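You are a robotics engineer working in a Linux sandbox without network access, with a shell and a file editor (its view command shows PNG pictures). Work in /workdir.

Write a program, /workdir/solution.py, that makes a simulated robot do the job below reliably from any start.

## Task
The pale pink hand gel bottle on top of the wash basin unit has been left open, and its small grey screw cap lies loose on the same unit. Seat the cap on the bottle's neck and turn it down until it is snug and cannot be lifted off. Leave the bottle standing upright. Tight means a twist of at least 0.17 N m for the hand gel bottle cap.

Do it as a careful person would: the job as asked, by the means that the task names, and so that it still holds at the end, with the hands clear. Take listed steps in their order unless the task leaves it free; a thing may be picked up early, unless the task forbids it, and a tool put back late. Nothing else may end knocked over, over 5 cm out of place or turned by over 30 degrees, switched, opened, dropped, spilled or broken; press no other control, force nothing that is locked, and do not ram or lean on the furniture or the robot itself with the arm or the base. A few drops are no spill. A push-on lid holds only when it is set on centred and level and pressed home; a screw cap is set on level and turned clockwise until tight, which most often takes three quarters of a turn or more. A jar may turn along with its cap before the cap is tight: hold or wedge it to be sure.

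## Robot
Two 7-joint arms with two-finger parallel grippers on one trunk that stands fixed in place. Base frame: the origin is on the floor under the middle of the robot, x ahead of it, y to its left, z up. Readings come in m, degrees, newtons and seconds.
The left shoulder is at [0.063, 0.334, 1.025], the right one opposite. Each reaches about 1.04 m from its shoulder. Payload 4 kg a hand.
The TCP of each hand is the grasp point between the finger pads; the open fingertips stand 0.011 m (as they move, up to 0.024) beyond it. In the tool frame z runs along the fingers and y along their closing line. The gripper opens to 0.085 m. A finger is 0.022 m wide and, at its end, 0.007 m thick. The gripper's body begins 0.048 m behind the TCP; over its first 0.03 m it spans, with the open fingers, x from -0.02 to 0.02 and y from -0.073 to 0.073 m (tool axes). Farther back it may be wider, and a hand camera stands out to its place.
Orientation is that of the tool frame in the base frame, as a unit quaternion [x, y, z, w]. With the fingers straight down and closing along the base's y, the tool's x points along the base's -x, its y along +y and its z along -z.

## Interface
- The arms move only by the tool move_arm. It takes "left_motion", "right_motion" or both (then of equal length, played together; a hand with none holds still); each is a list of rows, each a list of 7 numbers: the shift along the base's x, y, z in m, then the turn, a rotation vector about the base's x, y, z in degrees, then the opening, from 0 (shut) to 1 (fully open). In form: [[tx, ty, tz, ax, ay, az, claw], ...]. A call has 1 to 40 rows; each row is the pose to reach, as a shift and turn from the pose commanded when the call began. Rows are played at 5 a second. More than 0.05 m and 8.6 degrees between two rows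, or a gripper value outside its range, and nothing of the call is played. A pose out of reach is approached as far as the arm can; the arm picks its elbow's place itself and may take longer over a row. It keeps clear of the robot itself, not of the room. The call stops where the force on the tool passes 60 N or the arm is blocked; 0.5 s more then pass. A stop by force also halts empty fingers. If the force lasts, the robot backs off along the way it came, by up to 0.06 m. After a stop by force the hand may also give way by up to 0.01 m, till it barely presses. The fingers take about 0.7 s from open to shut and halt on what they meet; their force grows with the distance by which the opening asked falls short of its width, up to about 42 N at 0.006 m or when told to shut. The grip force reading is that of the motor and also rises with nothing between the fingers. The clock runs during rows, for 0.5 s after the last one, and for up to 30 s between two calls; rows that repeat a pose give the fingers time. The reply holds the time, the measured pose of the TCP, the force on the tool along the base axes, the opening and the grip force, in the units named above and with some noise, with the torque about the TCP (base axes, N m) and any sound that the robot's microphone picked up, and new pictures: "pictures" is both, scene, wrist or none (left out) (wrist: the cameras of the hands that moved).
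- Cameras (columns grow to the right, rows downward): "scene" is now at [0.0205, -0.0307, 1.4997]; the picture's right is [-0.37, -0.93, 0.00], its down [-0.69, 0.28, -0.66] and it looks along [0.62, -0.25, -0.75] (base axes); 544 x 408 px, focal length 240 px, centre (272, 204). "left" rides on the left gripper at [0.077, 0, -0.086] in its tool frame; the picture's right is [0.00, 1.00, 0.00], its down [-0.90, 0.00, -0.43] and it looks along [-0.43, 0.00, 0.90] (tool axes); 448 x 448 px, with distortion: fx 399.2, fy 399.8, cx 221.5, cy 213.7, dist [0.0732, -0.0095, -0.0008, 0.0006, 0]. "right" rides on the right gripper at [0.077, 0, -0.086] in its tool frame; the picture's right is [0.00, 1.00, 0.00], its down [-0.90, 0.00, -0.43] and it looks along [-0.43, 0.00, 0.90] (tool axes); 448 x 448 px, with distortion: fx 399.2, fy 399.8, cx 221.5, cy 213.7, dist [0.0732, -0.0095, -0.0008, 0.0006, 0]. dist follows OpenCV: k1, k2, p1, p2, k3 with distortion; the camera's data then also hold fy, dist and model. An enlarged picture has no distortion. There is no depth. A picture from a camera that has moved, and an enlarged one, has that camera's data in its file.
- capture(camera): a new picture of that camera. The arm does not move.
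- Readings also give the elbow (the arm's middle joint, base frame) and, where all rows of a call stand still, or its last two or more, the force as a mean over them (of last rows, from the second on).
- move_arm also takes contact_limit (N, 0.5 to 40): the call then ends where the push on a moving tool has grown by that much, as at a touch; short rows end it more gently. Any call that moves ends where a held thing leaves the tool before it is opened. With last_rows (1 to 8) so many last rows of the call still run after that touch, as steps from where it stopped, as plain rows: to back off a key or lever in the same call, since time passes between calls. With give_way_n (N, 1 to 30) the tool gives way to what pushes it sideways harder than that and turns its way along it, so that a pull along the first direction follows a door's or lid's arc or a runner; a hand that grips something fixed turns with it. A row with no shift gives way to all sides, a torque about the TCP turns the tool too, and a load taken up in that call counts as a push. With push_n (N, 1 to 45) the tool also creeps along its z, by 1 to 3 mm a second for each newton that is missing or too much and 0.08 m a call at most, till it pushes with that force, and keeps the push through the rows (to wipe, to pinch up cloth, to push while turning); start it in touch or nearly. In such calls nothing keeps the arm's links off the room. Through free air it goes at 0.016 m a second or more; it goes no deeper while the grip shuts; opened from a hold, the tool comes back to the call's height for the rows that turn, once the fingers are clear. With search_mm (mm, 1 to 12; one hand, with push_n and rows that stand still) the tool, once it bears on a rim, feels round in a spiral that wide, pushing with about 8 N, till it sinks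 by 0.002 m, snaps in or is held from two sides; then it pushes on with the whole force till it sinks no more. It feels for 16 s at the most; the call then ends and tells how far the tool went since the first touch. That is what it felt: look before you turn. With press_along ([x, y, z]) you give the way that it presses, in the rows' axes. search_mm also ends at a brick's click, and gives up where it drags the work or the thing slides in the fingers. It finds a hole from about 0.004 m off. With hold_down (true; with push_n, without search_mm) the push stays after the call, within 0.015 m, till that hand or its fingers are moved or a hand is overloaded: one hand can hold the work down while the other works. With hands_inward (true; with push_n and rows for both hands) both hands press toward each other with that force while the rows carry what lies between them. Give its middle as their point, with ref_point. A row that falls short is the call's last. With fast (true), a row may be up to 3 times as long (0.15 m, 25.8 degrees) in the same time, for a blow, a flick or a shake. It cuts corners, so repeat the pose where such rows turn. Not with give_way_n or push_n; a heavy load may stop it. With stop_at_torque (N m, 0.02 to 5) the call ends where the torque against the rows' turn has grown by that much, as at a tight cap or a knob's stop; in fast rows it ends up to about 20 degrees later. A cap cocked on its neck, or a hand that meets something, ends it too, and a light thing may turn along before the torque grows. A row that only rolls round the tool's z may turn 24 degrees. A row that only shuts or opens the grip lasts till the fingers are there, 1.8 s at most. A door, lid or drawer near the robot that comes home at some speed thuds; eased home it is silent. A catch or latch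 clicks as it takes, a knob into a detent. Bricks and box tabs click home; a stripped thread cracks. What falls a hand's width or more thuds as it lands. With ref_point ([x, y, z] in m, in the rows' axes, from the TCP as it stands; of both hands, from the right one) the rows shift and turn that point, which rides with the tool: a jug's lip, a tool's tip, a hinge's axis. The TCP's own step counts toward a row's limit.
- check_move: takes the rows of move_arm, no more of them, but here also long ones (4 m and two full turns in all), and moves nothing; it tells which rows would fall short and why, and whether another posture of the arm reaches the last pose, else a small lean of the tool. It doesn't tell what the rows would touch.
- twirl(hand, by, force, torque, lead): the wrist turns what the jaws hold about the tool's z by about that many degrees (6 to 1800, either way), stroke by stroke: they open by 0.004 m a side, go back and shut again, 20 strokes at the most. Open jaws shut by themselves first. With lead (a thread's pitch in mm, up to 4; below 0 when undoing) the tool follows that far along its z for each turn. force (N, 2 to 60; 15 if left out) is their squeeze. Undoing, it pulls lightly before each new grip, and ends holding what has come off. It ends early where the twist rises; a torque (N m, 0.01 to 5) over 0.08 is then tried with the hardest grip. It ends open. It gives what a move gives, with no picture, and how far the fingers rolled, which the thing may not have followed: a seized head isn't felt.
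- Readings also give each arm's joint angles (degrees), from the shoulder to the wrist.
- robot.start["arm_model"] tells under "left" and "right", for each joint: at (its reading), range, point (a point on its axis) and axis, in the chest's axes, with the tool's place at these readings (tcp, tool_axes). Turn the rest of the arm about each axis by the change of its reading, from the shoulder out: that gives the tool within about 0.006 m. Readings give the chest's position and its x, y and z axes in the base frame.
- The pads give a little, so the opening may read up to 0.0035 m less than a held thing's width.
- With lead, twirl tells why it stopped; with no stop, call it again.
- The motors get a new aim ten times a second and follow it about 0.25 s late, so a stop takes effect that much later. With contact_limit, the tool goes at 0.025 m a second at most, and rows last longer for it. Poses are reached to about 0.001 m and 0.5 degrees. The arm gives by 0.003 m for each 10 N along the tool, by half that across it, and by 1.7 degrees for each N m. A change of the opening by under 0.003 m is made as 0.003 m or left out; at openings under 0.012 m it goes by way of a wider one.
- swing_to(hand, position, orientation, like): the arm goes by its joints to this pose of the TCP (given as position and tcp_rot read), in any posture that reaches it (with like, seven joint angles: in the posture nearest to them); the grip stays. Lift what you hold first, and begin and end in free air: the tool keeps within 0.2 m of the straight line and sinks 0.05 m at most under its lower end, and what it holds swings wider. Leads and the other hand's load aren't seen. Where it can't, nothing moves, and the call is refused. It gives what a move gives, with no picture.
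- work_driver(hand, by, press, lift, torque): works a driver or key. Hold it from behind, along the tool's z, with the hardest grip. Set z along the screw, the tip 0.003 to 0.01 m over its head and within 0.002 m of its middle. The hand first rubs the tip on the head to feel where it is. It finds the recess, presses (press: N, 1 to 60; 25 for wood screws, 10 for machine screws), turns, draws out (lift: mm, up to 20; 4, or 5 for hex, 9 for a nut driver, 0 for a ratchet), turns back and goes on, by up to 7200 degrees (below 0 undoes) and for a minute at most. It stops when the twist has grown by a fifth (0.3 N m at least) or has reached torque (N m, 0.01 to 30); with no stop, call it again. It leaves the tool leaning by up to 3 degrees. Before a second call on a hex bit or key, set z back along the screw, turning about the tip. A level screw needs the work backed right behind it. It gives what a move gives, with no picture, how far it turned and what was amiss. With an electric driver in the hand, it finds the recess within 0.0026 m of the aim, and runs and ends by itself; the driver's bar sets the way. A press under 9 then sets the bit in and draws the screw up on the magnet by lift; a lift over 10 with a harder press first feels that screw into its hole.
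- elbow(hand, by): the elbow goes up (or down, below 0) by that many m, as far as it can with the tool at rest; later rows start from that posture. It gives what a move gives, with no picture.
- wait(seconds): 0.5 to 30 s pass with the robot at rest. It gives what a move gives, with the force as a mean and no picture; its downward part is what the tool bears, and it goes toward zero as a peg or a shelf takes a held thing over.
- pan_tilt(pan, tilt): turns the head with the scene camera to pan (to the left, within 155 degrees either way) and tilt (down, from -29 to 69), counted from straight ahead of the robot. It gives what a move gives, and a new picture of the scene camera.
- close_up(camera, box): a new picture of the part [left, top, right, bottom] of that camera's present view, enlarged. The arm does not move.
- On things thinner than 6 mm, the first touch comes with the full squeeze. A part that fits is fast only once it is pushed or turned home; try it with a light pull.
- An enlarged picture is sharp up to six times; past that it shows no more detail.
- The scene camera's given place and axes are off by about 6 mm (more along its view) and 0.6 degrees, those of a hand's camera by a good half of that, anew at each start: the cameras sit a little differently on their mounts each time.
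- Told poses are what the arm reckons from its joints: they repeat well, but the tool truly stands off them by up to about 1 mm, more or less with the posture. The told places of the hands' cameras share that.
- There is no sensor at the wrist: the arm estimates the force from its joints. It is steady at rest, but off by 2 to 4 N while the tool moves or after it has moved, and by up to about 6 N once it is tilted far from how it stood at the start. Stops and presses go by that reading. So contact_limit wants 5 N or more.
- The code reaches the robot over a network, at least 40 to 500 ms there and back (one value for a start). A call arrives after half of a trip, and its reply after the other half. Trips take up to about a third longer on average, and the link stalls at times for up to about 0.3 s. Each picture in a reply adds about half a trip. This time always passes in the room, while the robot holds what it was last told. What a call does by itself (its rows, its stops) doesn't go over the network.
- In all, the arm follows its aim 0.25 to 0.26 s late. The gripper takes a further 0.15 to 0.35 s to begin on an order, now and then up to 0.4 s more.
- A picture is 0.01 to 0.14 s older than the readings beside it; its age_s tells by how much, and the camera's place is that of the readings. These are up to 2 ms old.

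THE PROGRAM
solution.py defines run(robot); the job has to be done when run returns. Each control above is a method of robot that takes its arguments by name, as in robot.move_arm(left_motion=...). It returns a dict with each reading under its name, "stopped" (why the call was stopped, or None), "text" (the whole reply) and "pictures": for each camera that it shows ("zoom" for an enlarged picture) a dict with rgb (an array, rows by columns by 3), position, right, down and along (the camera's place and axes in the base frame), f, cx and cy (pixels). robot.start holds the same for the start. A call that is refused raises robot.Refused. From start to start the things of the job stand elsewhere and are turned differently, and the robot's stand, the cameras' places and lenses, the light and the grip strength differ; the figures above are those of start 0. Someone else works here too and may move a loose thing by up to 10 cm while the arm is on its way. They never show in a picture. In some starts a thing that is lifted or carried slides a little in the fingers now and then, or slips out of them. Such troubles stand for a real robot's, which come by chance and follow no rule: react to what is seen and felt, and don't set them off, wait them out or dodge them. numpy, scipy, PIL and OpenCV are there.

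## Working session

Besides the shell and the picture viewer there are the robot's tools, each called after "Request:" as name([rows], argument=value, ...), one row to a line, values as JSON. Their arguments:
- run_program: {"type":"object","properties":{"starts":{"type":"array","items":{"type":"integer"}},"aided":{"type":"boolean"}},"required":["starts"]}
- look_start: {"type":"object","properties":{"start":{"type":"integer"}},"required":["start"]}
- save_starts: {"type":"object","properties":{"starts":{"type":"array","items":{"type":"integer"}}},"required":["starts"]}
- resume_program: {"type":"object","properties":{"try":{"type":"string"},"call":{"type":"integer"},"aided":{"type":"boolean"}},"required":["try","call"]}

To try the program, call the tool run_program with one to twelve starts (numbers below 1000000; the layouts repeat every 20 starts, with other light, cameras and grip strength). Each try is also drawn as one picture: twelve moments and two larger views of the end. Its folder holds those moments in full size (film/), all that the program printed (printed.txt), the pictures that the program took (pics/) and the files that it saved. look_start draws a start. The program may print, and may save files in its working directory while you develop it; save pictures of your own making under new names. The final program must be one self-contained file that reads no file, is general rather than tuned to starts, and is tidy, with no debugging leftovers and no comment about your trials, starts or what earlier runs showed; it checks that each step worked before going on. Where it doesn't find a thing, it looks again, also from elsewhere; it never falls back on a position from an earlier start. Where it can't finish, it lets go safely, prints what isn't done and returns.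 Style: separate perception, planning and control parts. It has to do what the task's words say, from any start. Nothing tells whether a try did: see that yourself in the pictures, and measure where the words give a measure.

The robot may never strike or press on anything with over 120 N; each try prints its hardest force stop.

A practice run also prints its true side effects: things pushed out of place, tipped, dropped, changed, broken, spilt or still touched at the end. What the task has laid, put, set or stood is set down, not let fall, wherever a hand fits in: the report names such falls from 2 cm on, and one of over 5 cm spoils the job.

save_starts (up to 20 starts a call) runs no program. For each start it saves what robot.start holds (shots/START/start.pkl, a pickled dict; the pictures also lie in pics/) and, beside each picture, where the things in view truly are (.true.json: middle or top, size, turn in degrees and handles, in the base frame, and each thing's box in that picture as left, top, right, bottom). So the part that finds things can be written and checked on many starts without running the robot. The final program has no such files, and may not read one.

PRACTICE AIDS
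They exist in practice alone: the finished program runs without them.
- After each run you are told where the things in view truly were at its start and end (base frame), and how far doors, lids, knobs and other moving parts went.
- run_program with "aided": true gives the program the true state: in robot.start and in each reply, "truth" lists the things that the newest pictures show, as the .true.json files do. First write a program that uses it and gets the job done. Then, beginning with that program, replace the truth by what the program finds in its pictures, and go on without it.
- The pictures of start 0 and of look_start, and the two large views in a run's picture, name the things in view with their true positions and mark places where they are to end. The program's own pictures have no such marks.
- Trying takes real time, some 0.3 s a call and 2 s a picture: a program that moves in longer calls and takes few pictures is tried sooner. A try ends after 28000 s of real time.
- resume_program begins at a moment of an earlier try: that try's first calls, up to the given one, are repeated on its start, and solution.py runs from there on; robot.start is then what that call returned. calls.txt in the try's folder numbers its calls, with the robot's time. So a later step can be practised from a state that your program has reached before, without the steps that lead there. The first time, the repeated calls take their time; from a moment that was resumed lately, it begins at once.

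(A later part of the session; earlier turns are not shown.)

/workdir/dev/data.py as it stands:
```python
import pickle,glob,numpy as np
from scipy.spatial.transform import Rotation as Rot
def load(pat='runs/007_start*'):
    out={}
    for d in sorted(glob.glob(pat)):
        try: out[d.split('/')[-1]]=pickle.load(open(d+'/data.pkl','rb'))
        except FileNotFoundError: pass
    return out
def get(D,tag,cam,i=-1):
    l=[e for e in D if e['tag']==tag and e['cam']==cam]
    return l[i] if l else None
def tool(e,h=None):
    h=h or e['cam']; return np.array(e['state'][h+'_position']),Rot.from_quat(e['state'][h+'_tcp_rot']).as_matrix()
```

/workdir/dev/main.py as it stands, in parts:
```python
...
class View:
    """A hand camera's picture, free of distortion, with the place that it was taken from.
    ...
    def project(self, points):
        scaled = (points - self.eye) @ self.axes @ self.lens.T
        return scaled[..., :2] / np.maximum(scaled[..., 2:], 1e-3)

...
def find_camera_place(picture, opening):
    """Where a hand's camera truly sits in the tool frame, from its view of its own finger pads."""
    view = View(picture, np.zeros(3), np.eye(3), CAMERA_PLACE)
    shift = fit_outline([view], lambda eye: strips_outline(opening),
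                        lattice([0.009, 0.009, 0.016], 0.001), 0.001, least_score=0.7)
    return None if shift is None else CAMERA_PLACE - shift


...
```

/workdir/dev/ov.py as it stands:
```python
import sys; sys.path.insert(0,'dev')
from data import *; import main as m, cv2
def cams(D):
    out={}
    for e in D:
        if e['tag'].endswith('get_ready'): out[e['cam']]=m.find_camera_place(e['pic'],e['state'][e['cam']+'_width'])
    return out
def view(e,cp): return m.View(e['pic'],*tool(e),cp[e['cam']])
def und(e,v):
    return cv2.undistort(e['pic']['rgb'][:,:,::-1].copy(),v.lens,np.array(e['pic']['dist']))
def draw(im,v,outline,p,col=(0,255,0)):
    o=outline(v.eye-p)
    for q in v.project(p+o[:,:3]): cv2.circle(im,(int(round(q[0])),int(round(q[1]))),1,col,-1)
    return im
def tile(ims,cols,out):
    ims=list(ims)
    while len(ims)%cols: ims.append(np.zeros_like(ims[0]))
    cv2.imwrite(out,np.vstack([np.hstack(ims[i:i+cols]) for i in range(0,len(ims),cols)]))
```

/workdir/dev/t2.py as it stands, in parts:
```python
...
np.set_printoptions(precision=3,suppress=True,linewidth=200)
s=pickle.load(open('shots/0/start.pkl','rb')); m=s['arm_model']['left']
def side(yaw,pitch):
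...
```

View /tmp/a.png

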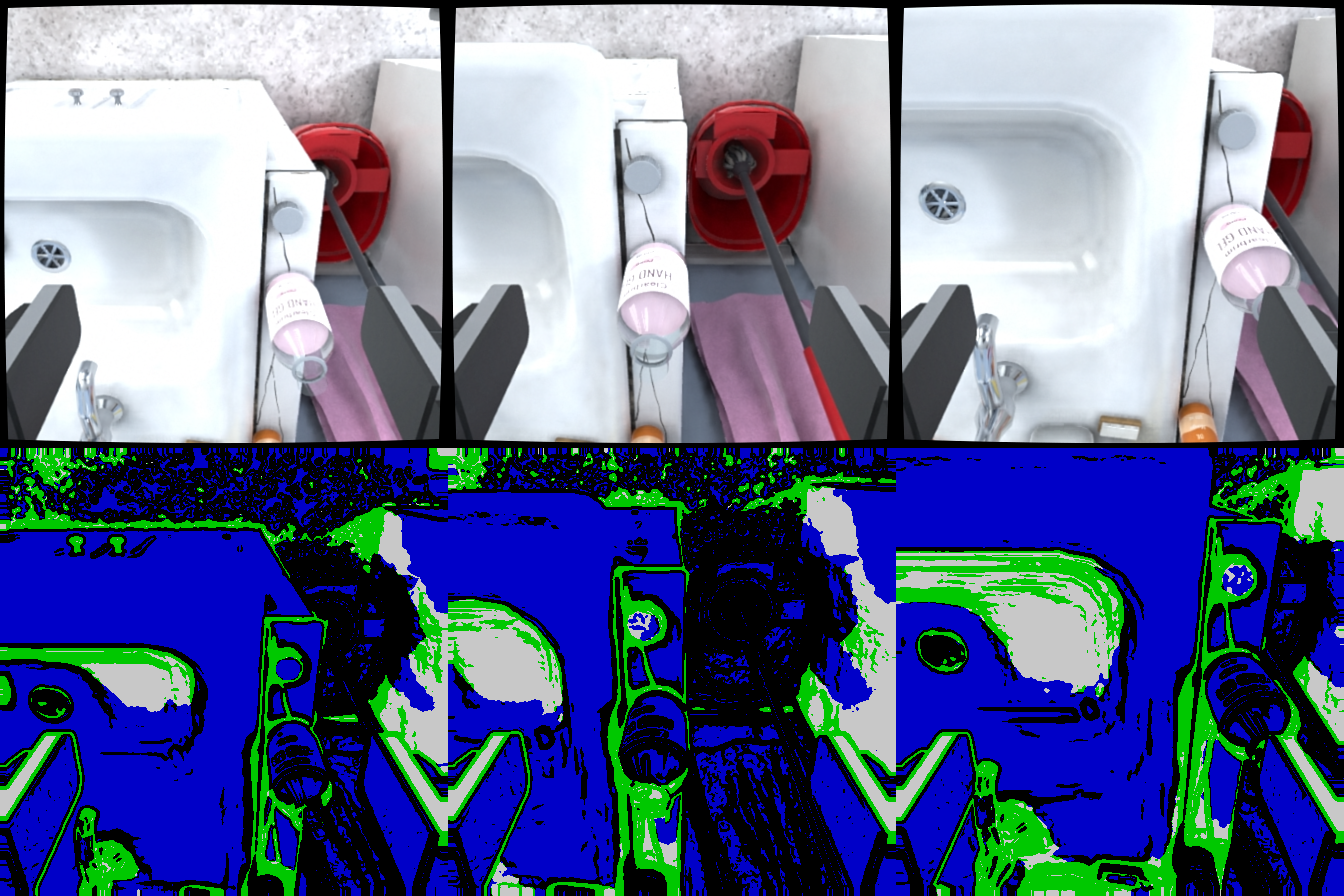

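```bash
cd /workdir && grep -h "since the first" runs/010*/log.txt | cut -c1-330; for d in runs/010*; do echo -n "$d: "; grep -E "try_pull|nip_tight" $d/log.txt | tail -n +3 | sed -E 's/.* T([-0-9.]+),([-0-9.]+) .*c\[.*\]y([-0-9]+)t.*/\1,\2(\3)/' | tr '\n' ' '; echo; done; for f in find_camera_place find_bottle find_bottle_again measure_bottle measure_cap; do echo $f $(grep -h "fit $f " runs/010*/log.txt | sed -E 's/.*\] //' | sort | awk '{a[NR]=$0} END{print a[1],a[2],a[3],a[4],"med",a[int(NR/2)],"max",a[NR]}'); done
```

```text
44 t72 seat_cap move_ r[0.6236, -0.0471, 0.9779] F[3.0, -2.1, 8.1] T0.05,0.06 w0.0304 j7=139 b[0.624, -0.048, 0.895]y-58t0 c[0.624, -0.048, 0.96]y180t0  ['the right tool went since the first touch: [0.0002, 0.0007, 0.0]']
56 t75 seat_cap move_ r[0.612, 0.0013, 0.979] F[0.4, -0.6, -0.3] T0.08,0.28 w0.0304 j7=134 b[0.613, 0.001, 0.895]y-63t0 c[0.613, 0.001, 0.96]y180t0 stopped in row 5 (right hand): it sank and bears again, or is held fro ['the right tool went since the first touch: [-0.0014, 0.0012, -0.0095]']
runs/010_start12: 0.02,0.12(-88) 0.35,-0.24(-89) 0.52,-0.3(-91) 
runs/010_start24: -0.09,0.46(-89) 0.21,0.04(-90) 
runs/010_start25: 0.07,0.37(-88) 0.27,0.13(-89) 0.4,0.13(-90) 0.58,-0.06(-91) 
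runs/010_start26: -0.29,-0.13(-89) 0.04,-0.44(-89) 0.23,-0.54(-91) 
runs/010_start27: -0.03,0.24(-89) 0.25,-0.16(-90) 0.31,-0.16(-91) 
runs/010_start29: 
runs/010_start30: 0.13,0.3(-89) 0.44,0.22(-90) 0.45,0.17(-91) 0.65,-0.04(-92) 
runs/010_start31: 0.0,0.17(-89) 0.29,-0.06(-90) 0.3,-0.05(-92) 0.55,-0.25(-93) 
runs/010_start32: 0.16,0.3(-88) 0.4,-0.1(-89) 0.31,-0.1(-91) 0.68,-0.4(-92) 
runs/010_start33: 0.11,-0.45(-88) 0.29,-0.68(-89) 0.3,-0.63(-90) 0.39,-0.63(-91) 0.4,-0.65(-91) 0.32,-0.6(-91) 0.38,-0.61(-91) 0.3,-0.59(-91) 0.33,-0.57(-91) 0.45,-0.66(-91) 0.49,-0.71(-91) 0.57,-0.74(-92) 
runs/010_start34: -0.06,0.44(-87) 0.26,0.04(-88) 
runs/010_start35: 0.0,-0.89(-89) 0.25,-1.25(-90) 0.34,-1.26(-91) 
find_camera_place 0.85 0.85 0.86 0.86 med 0.88 max 0.90
find_bottle 0.56 0.58 0.59 0.60 med 0.64 max 0.68
find_bottle_again 0.56 0.57 0.58 0.58 med 0.64 max 0.70
measure_bottle 0.49 0.49 0.56 0.57 med 0.62 max 0.65
measure_cap 0.64 0.65 0.65 0.66 med 0.72 max 0.80
```

Request:
save_starts(starts=[100,101,102,103,104,105,106,107,108,109,110,111,112,113,114,115,116,117,118,119])

```text
shots/100: start.pkl, pics/000_scene.true.json, pics/000_right.true.json, pics/000_left.true.json
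shots/101: start.pkl, pics/000_scene.true.json, pics/000_right.true.json, pics/000_left.true.json
shots/102: start.pkl, pics/000_scene.true.json, pics/000_right.true.json, pics/000_left.true.json
shots/103: start.pkl, pics/000_scene.true.json, pics/000_right.true.json, pics/000_left.true.json
shots/104: start.pkl, pics/000_scene.true.json, pics/000_right.true.json, pics/000_left.true.json
shots/105: start.pkl, pics/000_scene.true.json, pics/000_right.true.json, pics/000_left.true.json
shots/106: start.pkl, pics/000_scene.true.json, pics/000_right.true.json, pics/000_left.true.json
shots/107: start.pkl, pics/000_scene.true.json, pics/000_right.true.json, pics/000_left.true.json
shots/108: start.pkl, pics/000_scene.true.json, pics/000_right.true.json, pics/000_left.true.json
shots/109: start.pkl, pics/000_scene.true.json, pics/000_right.true.json, pics/000_left.true.json
shots/110: start.pkl, pics/000_scene.true.json, pics/000_right.true.json, pics/000_left.true.json
shots/111: start.pkl, pics/000_scene.true.json, pics/000_right.true.json, pics/000_left.true.json
shots/112: start.pkl, pics/000_scene.true.json, pics/000_right.true.json, pics/000_left.true.json
shots/113: start.pkl, pics/000_scene.true.json, pics/000_right.true.json, pics/000_left.true.json
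shots/114: start.pkl, pics/000_scene.true.json, pics/000_right.true.json, pics/000_left.true.json
shots/115: start.pkl, pics/000_scene.true.json, pics/000_right.true.json, pics/000_left.true.json
shots/116: start.pkl, pics/000_scene.true.json, pics/000_right.true.json, pics/000_left.true.json
shots/117: start.pkl, pics/000_scene.true.json, pics/000_right.true.json, pics/000_left.true.json
shots/118: start.pkl, pics/000_scene.true.json, pics/000_right.true.json, pics/000_left.true.json
shots/119: start.pkl, pics/000_scene.true.json, pics/000_right.true.json, pics/000_left.true.json
```

```bash
cd /workdir && grep -E "turn_cap|try_pull|nip_tight" runs/010_start33/log.txt | cut -c1-200; grep -E "turn_cap|try_pull|nip_tight|withdraw" runs/010_start24/log.txt | cut -c1-200
```

```text
51 t67 turn_cap_down/straddle_cap move_ r[0.5767, 0.0578, 0.9837] F[-1.0, 0.1, -0.7] T0.12,-0.58 w0.0456 j7=135 b[0.574, 0.057, 0.895]y-178t0 c[0.574, 0.057, 0.96]y180t0  
52 t68 turn_cap_down/straddle_cap move_ r[0.5772, 0.0576, 0.9847] F[-0.4, 0.1, -0.5] T0.0,-0.59 w0.0456 j7=136 b[0.574, 0.057, 0.895]y-178t0 c[0.574, 0.057, 0.96]y180t0  
54 t69 turn_cap_down/straddle_cap move_ r[0.5739, 0.0578, 0.9768] F[-1.3, -0.2, -0.2] T0.0,-0.58 w0.0456 j7=135 b[0.574, 0.057, 0.895]y-178t0 c[0.574, 0.057, 0.96]y180t0  
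55 t89 turn_cap_down/twirl twirl r[0.5738, 0.0571, 0.9744] F[-0.4, 0.7, -0.9] T-0.03,-0.57 w0.0456 j7=-60 b[0.574, 0.058, 0.895]y-178t0 c[0.574, 0.058, 0.957]y-88t0 the twist at the wrist rose to the 
56 t90 turn_cap_down/twirl move_ r[0.5738, 0.0571, 0.9744] F[-0.4, 0.8, -0.9] T-0.03,-0.57 w0.0456 j7=-60 b[0.574, 0.058, 0.895]y-178t0 c[0.574, 0.058, 0.957]y-88t0  
57 t96 turn_cap_down/twirl move_ r[0.5741, 0.0566, 0.9741] F[-0.2, 0.0, -1.3] T0.01,-0.58 w0.0456 j7=124 b[0.574, 0.058, 0.895]y-178t0 c[0.574, 0.058, 0.957]y-88t0  
58 t97 turn_cap_down/straddle_cap move_ r[0.5739, 0.0567, 0.9743] F[-0.1, 0.0, -1.4] T0.01,-0.59 w0.0456 j7=124 b[0.574, 0.058, 0.895]y-178t0 c[0.574, 0.058, 0.957]y-88t0  
59 t98 turn_cap_down/straddle_cap move_ r[0.574, 0.0561, 0.9746] F[-0.7, 0.4, -1.0] T0.0,-0.6 w0.0456 j7=134 b[0.574, 0.058, 0.895]y-178t0 c[0.574, 0.058, 0.957]y-88t0  
61 t99 turn_cap_down/straddle_cap move_ r[0.5738, 0.058, 0.9735] F[-0.3, 1.3, -0.6] T0.0,-0.59 w0.0456 j7=135 b[0.574, 0.057, 0.895]y-178t0 c[0.574, 0.058, 0.957]y-88t0  
63 t101 try_pull move_ r[0.5738, 0.0579, 0.9739] F[-0.4, 1.3, -0.5] T0.0,-0.58 w0.0304 j7=135 b[0.574, 0.057, 0.895]y-178t0 c[0.574, 0.058, 0.957]y-88t0  
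65 t102 try_pull move_ r[0.5739, 0.0578, 0.9752] F[-0.2, 1.8, -5.5] T-0.02,-0.67 w0.0304 j7=135 b[0.574, 0.057, 0.896]y-178t0 c[0.574, 0.058, 0.958]y-88t0  
67 t104 try_pull move_ r[0.5743, 0.0582, 0.9743] F[-0.9, 1.0, -0.4] T0.11,-0.45 w0.0304 j7=135 b[0.574, 0.058, 0.895]y-178t0 c[0.574, 0.058, 0.957]y-88t0  
68 t105 nip_tight move_ r[0.5742, 0.0581, 0.9742] F[-0.6, 0.8, -0.1] T0.29,-0.68 w0.0304 j7=134 b[0.574, 0.058, 0.895]y-179t0 c[0.574, 0.058, 0.957]y-89t0  
69 t106 nip_tight move_ r[0.5742, 0.058, 0.9742] F[-0.5, 0.9, 0.0] T0.3,-0.63 w0.0304 j7=132 b[0.574, 0.058, 0.895]y-179t0 c[0.574, 0.058, 0.957]y-90t0  
70 t107 nip_tight move_ r[0.5742, 0.0579, 0.9742] F[-0.6, 0.6, 0.0] T0.39,-0.63 w0.0304 j7=131 b[0.574, 0.057, 0.895]y-179t0 c[0.574, 0.057, 0.957]y-91t0  
71 t108 nip_tight move_ r[0.5743, 0.0579, 0.9743] F[-0.3, 0.2, -0.1] T0.4,-0.65 w0.0304 j7=130 b[0.574, 0.057, 0.895]y-179t0 c[0.574, 0.058, 0.957]y-91t0  
72 t110 nip_tight move_ r[0.5743, 0.0579, 0.9743] F[-0.1, 0.0, 0.1] T0.32,-0.6 w0.0304 j7=128 b[0.574, 0.057, 0.895]y-179t0 c[0.574, 0.058, 0.957]y-91t0  
73 t111 nip_tight move_ r[0.5743, 0.0583, 0.9743] F[0.2, -1.7, -0.1] T0.38,-0.61 w0.0304 j7=126 b[0.574, 0.058, 0.895]y-179t0 c[0.574, 0.058, 0.957]y-91t0  
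74 t112 nip_tight move_ r[0.5743, 0.0581, 0.9743] F[-0.2, -0.8, -0.4] T0.3,-0.59 w0.0301 j7=125 b[0.574, 0.057, 0.895]y-179t0 c[0.574, 0.058, 0.957]y-91t0  
75 t113 nip_tight move_ r[0.5744, 0.058, 0.9743] F[-0.6, -0.3, 0.1] T0.33,-0.57 w0.0301 j7=124 b[0.574, 0.057, 0.895]y-179t0 c[0.574, 0.058, 0.957]y-91t0  
76 t114 nip_tight move_ r[0.5744, 0.0579, 0.9743] F[-0.7, 0.0, 0.4] T0.45,-0.66 w0.0301 j7=123 b[0.574, 0.057, 0.895]y-179t0 c[0.574, 0.058, 0.957]y-91t0  
77 t116 nip_tight move_ r[0.5744, 0.0582, 0.9743] F[-0.5, -1.5, 1.0] T0.49,-0.71 w0.0301 j7=121 b[0.574, 0.058, 0.895]y-179t0 c[0.574, 0.058, 0.957]y-91t0  
78 t117 nip_tight move_ r[0.5744, 0.058, 0.9743] F[-1.1, -0.9, 0.8] T0.57,-0.74 w0.0301 j7=120 b[0.574, 0.057, 0.895]y-180t0 c[0.574, 0.058, 0.957]y-92t0  
51 t80 turn_cap_down/straddle_cap move_ r[0.6107, 0.0002, 0.9834] F[1.2, -0.9, 0.0] T0.03,0.66 w0.0451 j7=139 b[0.611, 0.0, 0.895]y158t0 c[0.611, 0.0, 0.96]y180t0  
52 t81 turn_cap_down/straddle_cap move_ r[0.6109, 0.0003, 0.9838] F[1.2, -0.3, 0.1] T-0.16,0.68 w0.0451 j7=140 b[0.611, 0.0, 0.895]y158t0 c[0.611, 0.0, 0.96]y180t0  
54 t82 turn_cap_down/straddle_cap move_ r[0.6095, -0.0003, 0.9771] F[1.9, -1.0, 0.8] T0.03,0.66 w0.0451 j7=139 b[0.611, 0.0, 0.895]y158t0 c[0.611, 0.0, 0.96]y180t0  
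55 t102 turn_cap_down/twirl twirl r[0.611, -0.0003, 0.9742] F[1.5, -1.6, 0.6] T-0.1,0.52 w0.0455 j7=-56 b[0.611, 0.0, 0.895]y158t0 c[0.611, 0.0, 0.957]y-89t0 the twist at the wrist rose to the torque 
56 t104 turn_cap_down/twirl move_ r[0.611, -0.0003, 0.9742] F[1.3, -1.8, 0.7] T-0.09,0.52 w0.0455 j7=-56 b[0.611, 0.0, 0.895]y158t0 c[0.611, 0.0, 0.957]y-89t0  
57 t110 turn_cap_down/twirl move_ r[0.6111, -0.0001, 0.9737] F[1.6, -1.1, -0.2] T-0.07,0.51 w0.0455 j7=128 b[0.611, 0.0, 0.895]y158t0 c[0.611, 0.0, 0.957]y-89t0  
58 t111 turn_cap_down/straddle_cap move_ r[0.6112, -0.0001, 0.9742] F[1.7, -1.1, 0.0] T-0.06,0.51 w0.0455 j7=128 b[0.611, 0.0, 0.895]y158t0 c[0.611, 0.0, 0.957]y-89t0  
59 t112 turn_cap_down/straddle_cap move_ r[0.6111, -0.0007, 0.9743] F[1.0, -0.4, 0.6] T-0.28,0.5 w0.0455 j7=139 b[0.611, 0.0, 0.895]y158t0 c[0.611, 0.0, 0.957]y-89t0  
61 t114 turn_cap_down/straddle_cap move_ r[0.6108, 0.0007, 0.9735] F[1.0, -0.6, 0.3] T-0.18,0.5 w0.0455 j7=139 b[0.611, 0.0, 0.895]y158t0 c[0.611, 0.0, 0.957]y-89t0  
63 t117 try_pull move_ r[0.6109, 0.0004, 0.9735] F[1.0, -1.4, 0.6] T-0.22,0.49 w0.0304 j7=139 b[0.611, 0.001, 0.895]y158t0 c[0.611, 0.001, 0.957]y-89t0  
65 t119 try_pull move_ r[0.6109, 0.0002, 0.9746] F[1.5, -1.3, -4.3] T-0.17,0.4 w0.0304 j7=139 b[0.611, 0.0, 0.896]y158t0 c[0.611, 0.0, 0.958]y-89t0  
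67 t121 try_pull move_ r[0.6108, 0.0001, 0.9734] F[1.1, -1.0, 0.7] T-0.09,0.46 w0.0304 j7=139 b[0.611, 0.0, 0.895]y158t0 c[0.611, 0.0, 0.957]y-89t0  
68 t123 nip_tight move_ r[0.6108, -0.0, 0.9734] F[0.9, -0.7, 1.2] T0.21,0.04 w0.0304 j7=138 b[0.611, 0.0, 0.895]y157t0 c[0.611, 0.0, 0.957]y-90t0  
69 t124 withdraw_right move_ r[0.6108, -0.0, 0.9734] F[0.9, -0.2, 1.3] T-0.09,0.51 w0.0455 j7=138 b[0.611, 0.0, 0.895]y158t0 c[0.611, 0.0, 0.957]y-89t0  
70 t126 withdraw_right move_ r[0.6103, 0.0006, 1.0065] F[-0.2, 0.4, -0.5] T-0.14,0.5 w0.0455 j7=139 b[0.611, 0.0, 0.895]y158t0 c[0.611, 0.0, 0.957]y-89t0  
71 t128 withdraw_right move_ r[0.5814, -0.1597, 1.006] F[0.9, -0.3, 0.8] T-0.24,0.48 w0.0455 j7=148 b[0.611, 0.0, 0.895]y158t0 c[0.611, 0.0, 0.957]y-89t0  
```

Request:
save_starts(starts=[120,121,122,123,124,125,126,127,128,129,130,131,132,133,134,135,136,137,138,139])

```text
shots/120: start.pkl, pics/000_scene.true.json, pics/000_right.true.json, pics/000_left.true.json
shots/121: start.pkl, pics/000_scene.true.json, pics/000_right.true.json, pics/000_left.true.json
shots/122: start.pkl, pics/000_scene.true.json, pics/000_right.true.json, pics/000_left.true.json
shots/123: start.pkl, pics/000_scene.true.json, pics/000_right.true.json, pics/000_left.true.json
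shots/124: start.pkl, pics/000_scene.true.json, pics/000_right.true.json, pics/000_left.true.json
shots/125: start.pkl, pics/000_scene.true.json, pics/000_right.true.json, pics/000_left.true.json
shots/126: start.pkl, pics/000_scene.true.json, pics/000_right.true.json, pics/000_left.true.json
shots/127: start.pkl, pics/000_scene.true.json, pics/000_right.true.json, pics/000_left.true.json
shots/128: start.pkl, pics/000_scene.true.json, pics/000_right.true.json, pics/000_left.true.json
shots/129: start.pkl, pics/000_scene.true.json, pics/000_right.true.json, pics/000_left.true.json
shots/130: start.pkl, pics/000_scene.true.json, pics/000_right.true.json, pics/000_left.true.json
shots/131: start.pkl, pics/000_scene.true.json, pics/000_right.true.json, pics/000_left.true.json
shots/132: start.pkl, pics/000_scene.true.json, pics/000_right.true.json, pics/000_left.true.json
shots/133: start.pkl, pics/000_scene.true.json, pics/000_right.true.json, pics/000_left.true.json
shots/134: start.pkl, pics/000_scene.true.json, pics/000_right.true.json, pics/000_left.true.json
shots/135: start.pkl, pics/000_scene.true.json, pics/000_right.true.json, pics/000_left.true.json
shots/136: start.pkl, pics/000_scene.true.json, pics/000_right.true.json, pics/000_left.true.json
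shots/137: start.pkl, pics/000_scene.true.json, pics/000_right.true.json, pics/000_left.true.json
shots/138: start.pkl, pics/000_scene.true.json, pics/000_right.true.json, pics/000_left.true.json
shots/139: start.pkl, pics/000_scene.true.json, pics/000_right.true.json, pics/000_left.true.json
```

Request:
save_starts(starts=[140,141,142,143,144,145,146,147,148,149,150,151,152,153,154,155,156,157,158,159])

```text
shots/140: start.pkl, pics/000_scene.true.json, pics/000_right.true.json, pics/000_left.true.json
shots/141: start.pkl, pics/000_scene.true.json, pics/000_right.true.json, pics/000_left.true.json
shots/142: start.pkl, pics/000_scene.true.json, pics/000_right.true.json, pics/000_left.true.json
shots/143: start.pkl, pics/000_scene.true.json, pics/000_right.true.json, pics/000_left.true.json
shots/144: start.pkl, pics/000_scene.true.json, pics/000_right.true.json, pics/000_left.true.json
shots/145: start.pkl, pics/000_scene.true.json, pics/000_right.true.json, pics/000_left.true.json
shots/146: start.pkl, pics/000_scene.true.json, pics/000_right.true.json, pics/000_left.true.json
shots/147: start.pkl, pics/000_scene.true.json, pics/000_right.true.json, pics/000_left.true.json
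shots/148: start.pkl, pics/000_scene.true.json, pics/000_right.true.json, pics/000_left.true.json
shots/149: start.pkl, pics/000_scene.true.json, pics/000_right.true.json, pics/000_left.true.json
shots/150: start.pkl, pics/000_scene.true.json, pics/000_right.true.json, pics/000_left.true.json
shots/151: start.pkl, pics/000_scene.true.json, pics/000_right.true.json, pics/000_left.true.json
shots/152: start.pkl, pics/000_scene.true.json, pics/000_right.true.json, pics/000_left.true.json
shots/153: start.pkl, pics/000_scene.true.json, pics/000_right.true.json, pics/000_left.true.json
shots/154: start.pkl, pics/000_scene.true.json, pics/000_right.true.json, pics/000_left.true.json
shots/155: start.pkl, pics/000_scene.true.json, pics/000_right.true.json, pics/000_left.true.json
shots/156: start.pkl, pics/000_scene.true.json, pics/000_right.true.json, pics/000_left.true.json
shots/157: start.pkl, pics/000_scene.true.json, pics/000_right.true.json, pics/000_left.true.json
shots/158: start.pkl, pics/000_scene.true.json, pics/000_right.true.json, pics/000_left.true.json
shots/159: start.pkl, pics/000_scene.true.json, pics/000_right.true.json, pics/000_left.true.json
```

```bash
cd /workdir && cat > dev/t18.py <<'E'
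from ov import *
rows=[]
for d in sorted(glob.glob('shots/*')):
    S=pickle.load(open(d+'/start.pkl','rb'))
    for cam in('right','left'):
        im=S['pictures'][cam]['rgb']; g=im.mean(2); br=im[g>=np.quantile(g,.85)]
        w=np.median(br,0); hp=np.abs(cv2.Laplacian(np.float32(g),-1))
        rows.append((d,cam,w.mean(),(im.max(2)>=253).mean(),np.log(w[0]/w[1]),np.log(w[2]/w[1]),np.quantile(hp,.25),np.quantile(hp,.98),im))
print(len(rows))
ims=[]
for cam in('right','left'):
  R=[r for r in rows if r[1]==cam]
  for j,name in enumerate(['white','clip','red','blue','noise','sharp'],2):
    o=sorted(R,key=lambda r:r[j]); print(cam,name,[ (o[i][0][6:],round(float(o[i][j]),2)) for i in(0,1,2,len(o)//2,-3,-2,-1)])
    if cam=='right':
        for r in (o[0],o[-1]):
            im=cv2.resize(r[-1][:,:,::-1],(300,300),interpolation=cv2.INTER_AREA); cv2.putText(im,r[0][6:]+name,(3,295),0,.5,(0,0,255),1); ims.append(im)
tile(ims,4,'/tmp/a.png')
E
python dev/t18.py
```

```text
160
right white [('152', 161.67), ('102', 166.0), ('100', 169.0), ('103', 206.0), ('127', 249.67), ('0', 250.67), ('143', 250.67)]
right clip [('100', 0.0), ('102', 0.0), ('104', 0.0), ('129', 0.0), ('143', 0.09), ('0', 0.14), ('123', 0.17)]
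right red [('19', -0.08), ('138', -0.05), ('120', -0.05), ('104', 0.01), ('145', 0.07), ('119', 0.07), ('14', 0.07)]
right blue [('139', -0.11), ('123', -0.11), ('146', -0.08), ('117', -0.02), ('19', 0.05), ('159', 0.06), ('121', 0.07)]
right noise [('111', 0.67), ('8', 0.67), ('145', 0.67), ('149', 1.67), ('148', 2.67), ('4', 2.67), ('114', 2.67)]
right sharp [('6', 18.0), ('138', 18.0), ('8', 19.0), ('148', 39.33), ('12', 74.67), ('131', 75.67), ('144', 83.33)]
left white [('122', 166.33), ('117', 167.67), ('155', 170.0), ('158', 212.33), ('128', 253.67), ('157', 254.0), ('133', 255.0)]
left clip [('0', 0.0), ('103', 0.0), ('106', 0.0), ('101', 0.0), ('157', 0.11), ('128', 0.14), ('133', 0.48)]
left red [('14', -0.04), ('136', -0.03), ('11', -0.03), ('135', 0.02), ('134', 0.08), ('109', 0.09), ('139', 0.11)]
left blue [('109', -0.11), ('134', -0.1), ('139', -0.1), ('124', -0.03), ('121', 0.04), ('10', 0.04), ('8', 0.14)]
left noise [('106', 0.67), ('116', 1.0), ('131', 1.0), ('146', 1.33), ('126', 2.33), ('140', 2.67), ('110', 2.67)]
left sharp [('118', 22.67), ('116', 22.67), ('113', 23.0), ('122', 43.33), ('150', 71.67), ('154', 73.33), ('148', 74.0)]
```

View /tmp/a.png

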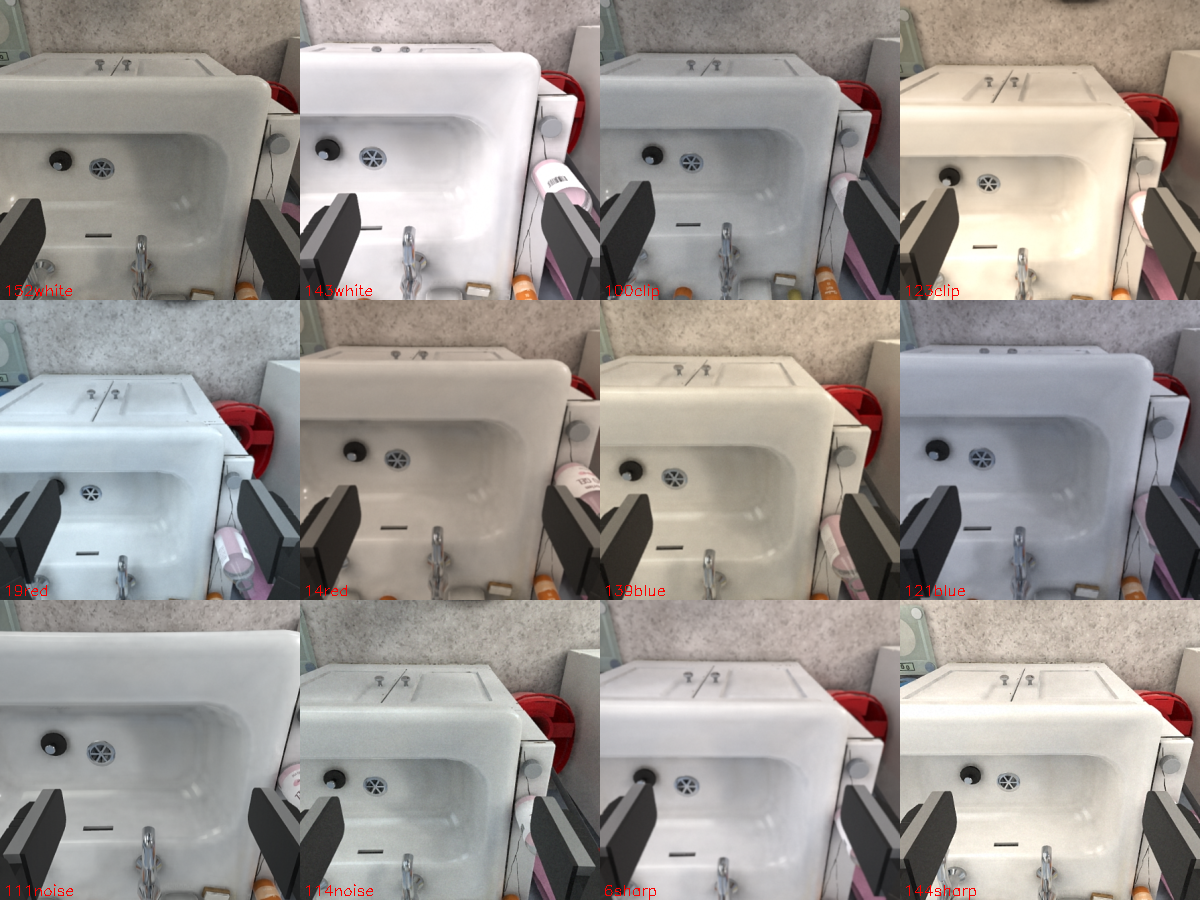

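```bash
cd /workdir && cat > dev/t19.py <<'E'
from ov import *
import json
np.set_printoptions(suppress=True,precision=3,linewidth=250)
items=[]
for d in sorted(glob.glob('shots/*')):
    S=pickle.load(open(d+'/start.pkl','rb')); T=json.load(open(d+'/pics/000_right.true.json'))
    T=T if isinstance(T,list) else T.get('things',T)
    c=[t for t in T if t['name']=='hand gel bottle cap']
    if not c: continue
    cp=m.find_camera_place(S['pictures']['right'],0.085) if 0 else m.CAMERA_PLACE
    items.append((d,S['pictures']['right'],np.array(S['right_position']),Rot.from_quat(S['right_tcp_rot']).as_matrix(),cp,np.array(c[0]['centre']),None))
for k,D in load('runs/0[01][679 0]_start*').items():
    E=[e for e in D if 'survey' in e['tag'] and e['cam']=='right'][:2]
    for e in E:
        if 'cap' in e['truth'] and 'bottle' in e['truth']: items.append((k,e['pic'],*tool(e),m.CAMERA_PLACE,np.array(e['truth']['cap']['centre']),np.array(e['truth']['bottle']['centre'])))
print(len(items))
def whites(t,rgb):
    L=t[...,0]; un=rgb.max(2)<245
    out=[np.median(t[L>=np.quantile(L,.85)],0)]
    for q in(.85,.7,.5):
        out.append(np.median(t[un&(L>=np.quantile(L[un],q))],0))
    un=rgb.max(2)<230
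    for q in(.85,.6):
        out.append(np.median(t[un&(L>=np.quantile(L[un],q))],0))
    return np.array(out)
C=[];G=[];names=[]
for k,pic,p,R,cp,c,b in items:
    v=m.View(pic,p,R,cp); W=whites(v.tones,pic['rgb'])
    u,w=np.int32(v.project(c+[0,0,.008]))
    if 10<u<438 and 10<w<270:
        # plainest spot nearby
        L=cv2.GaussianBlur(v.tones[...,0],(0,0),1); sd=cv2.blur(L*L,(13,13))-cv2.blur(L,(13,13))**2+0.002*(L>-0.15)
        win=sd[w-9:w+10,u-9:u+10]; dw,du=np.unravel_index(win.argmin(),win.shape); w+=dw-9; u+=du-9
        C.append(v.tones[w-3:w+4,u-3:u+4].mean((0,1))-W); names.append(k)
    if b is not None:
        u,w=np.int32(v.project(np.array([b[0],b[1],.9])))
        G.append(np.median(v.tones[w-14:w+15,u-14:u+15].reshape(-1,3),0)-W)
C=np.array(C);G=np.array(G)
for A in(C,G):
    print(len(A))
    for j in range(A.shape[1]): print(j,*[np.quantile(A[:,j,ch],[0,.02,.5,.98,1]) for ch in range(3)])
E
python dev/t19.py
```

```text
160
146
0 [-0.423 -0.409 -0.338 -0.265 -0.235] [-0.065 -0.028 -0.018 -0.006  0.044] [0.011 0.014 0.025 0.038 0.074]
1 [-0.423 -0.407 -0.332 -0.239 -0.16 ] [-0.062 -0.028 -0.018 -0.008 -0.006] [0.011 0.015 0.025 0.038 0.053]
2 [-0.38  -0.367 -0.288 -0.204 -0.129] [-0.062 -0.027 -0.018 -0.008 -0.005] [0.01  0.013 0.024 0.037 0.053]
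3 [-0.332 -0.324 -0.242 -0.152 -0.089] [-0.061 -0.03  -0.019 -0.01  -0.008] [0.01  0.014 0.024 0.037 0.051]
4 [-0.421 -0.396 -0.32  -0.188 -0.108] [-0.064 -0.029 -0.018 -0.008 -0.006] [0.011 0.014 0.025 0.039 0.058]
5 [-0.351 -0.339 -0.251 -0.105 -0.044] [-0.062 -0.032 -0.018 -0.008 -0.007] [0.01  0.013 0.025 0.036 0.051]
80
0 [-1.048 -0.54  -0.147 -0.078 -0.036] [-0.003  0.04   0.117  0.13   0.136] [0.    0.026 0.05  0.067 0.09 ]
1 [-1.035 -0.538 -0.14  -0.034  0.039] [-0.002  0.042  0.117  0.13   0.13 ] [0.    0.026 0.05  0.058 0.061]
2 [-0.983 -0.497 -0.095  0.002  0.07 ] [-0.002  0.042  0.117  0.129  0.13 ] [0.001 0.023 0.049 0.058 0.063]
3 [-0.944 -0.453 -0.045  0.049  0.11 ] [-0.     0.043  0.116  0.127  0.129] [0.001 0.024 0.05  0.059 0.062]
4 [-1.022 -0.537 -0.129  0.012  0.091] [-0.002  0.041  0.117  0.129  0.129] [0.001 0.025 0.05  0.06  0.068]
5 [-0.958 -0.472 -0.059  0.088  0.155] [0.    0.042 0.117 0.127 0.129] [0.    0.024 0.049 0.06  0.064]
```

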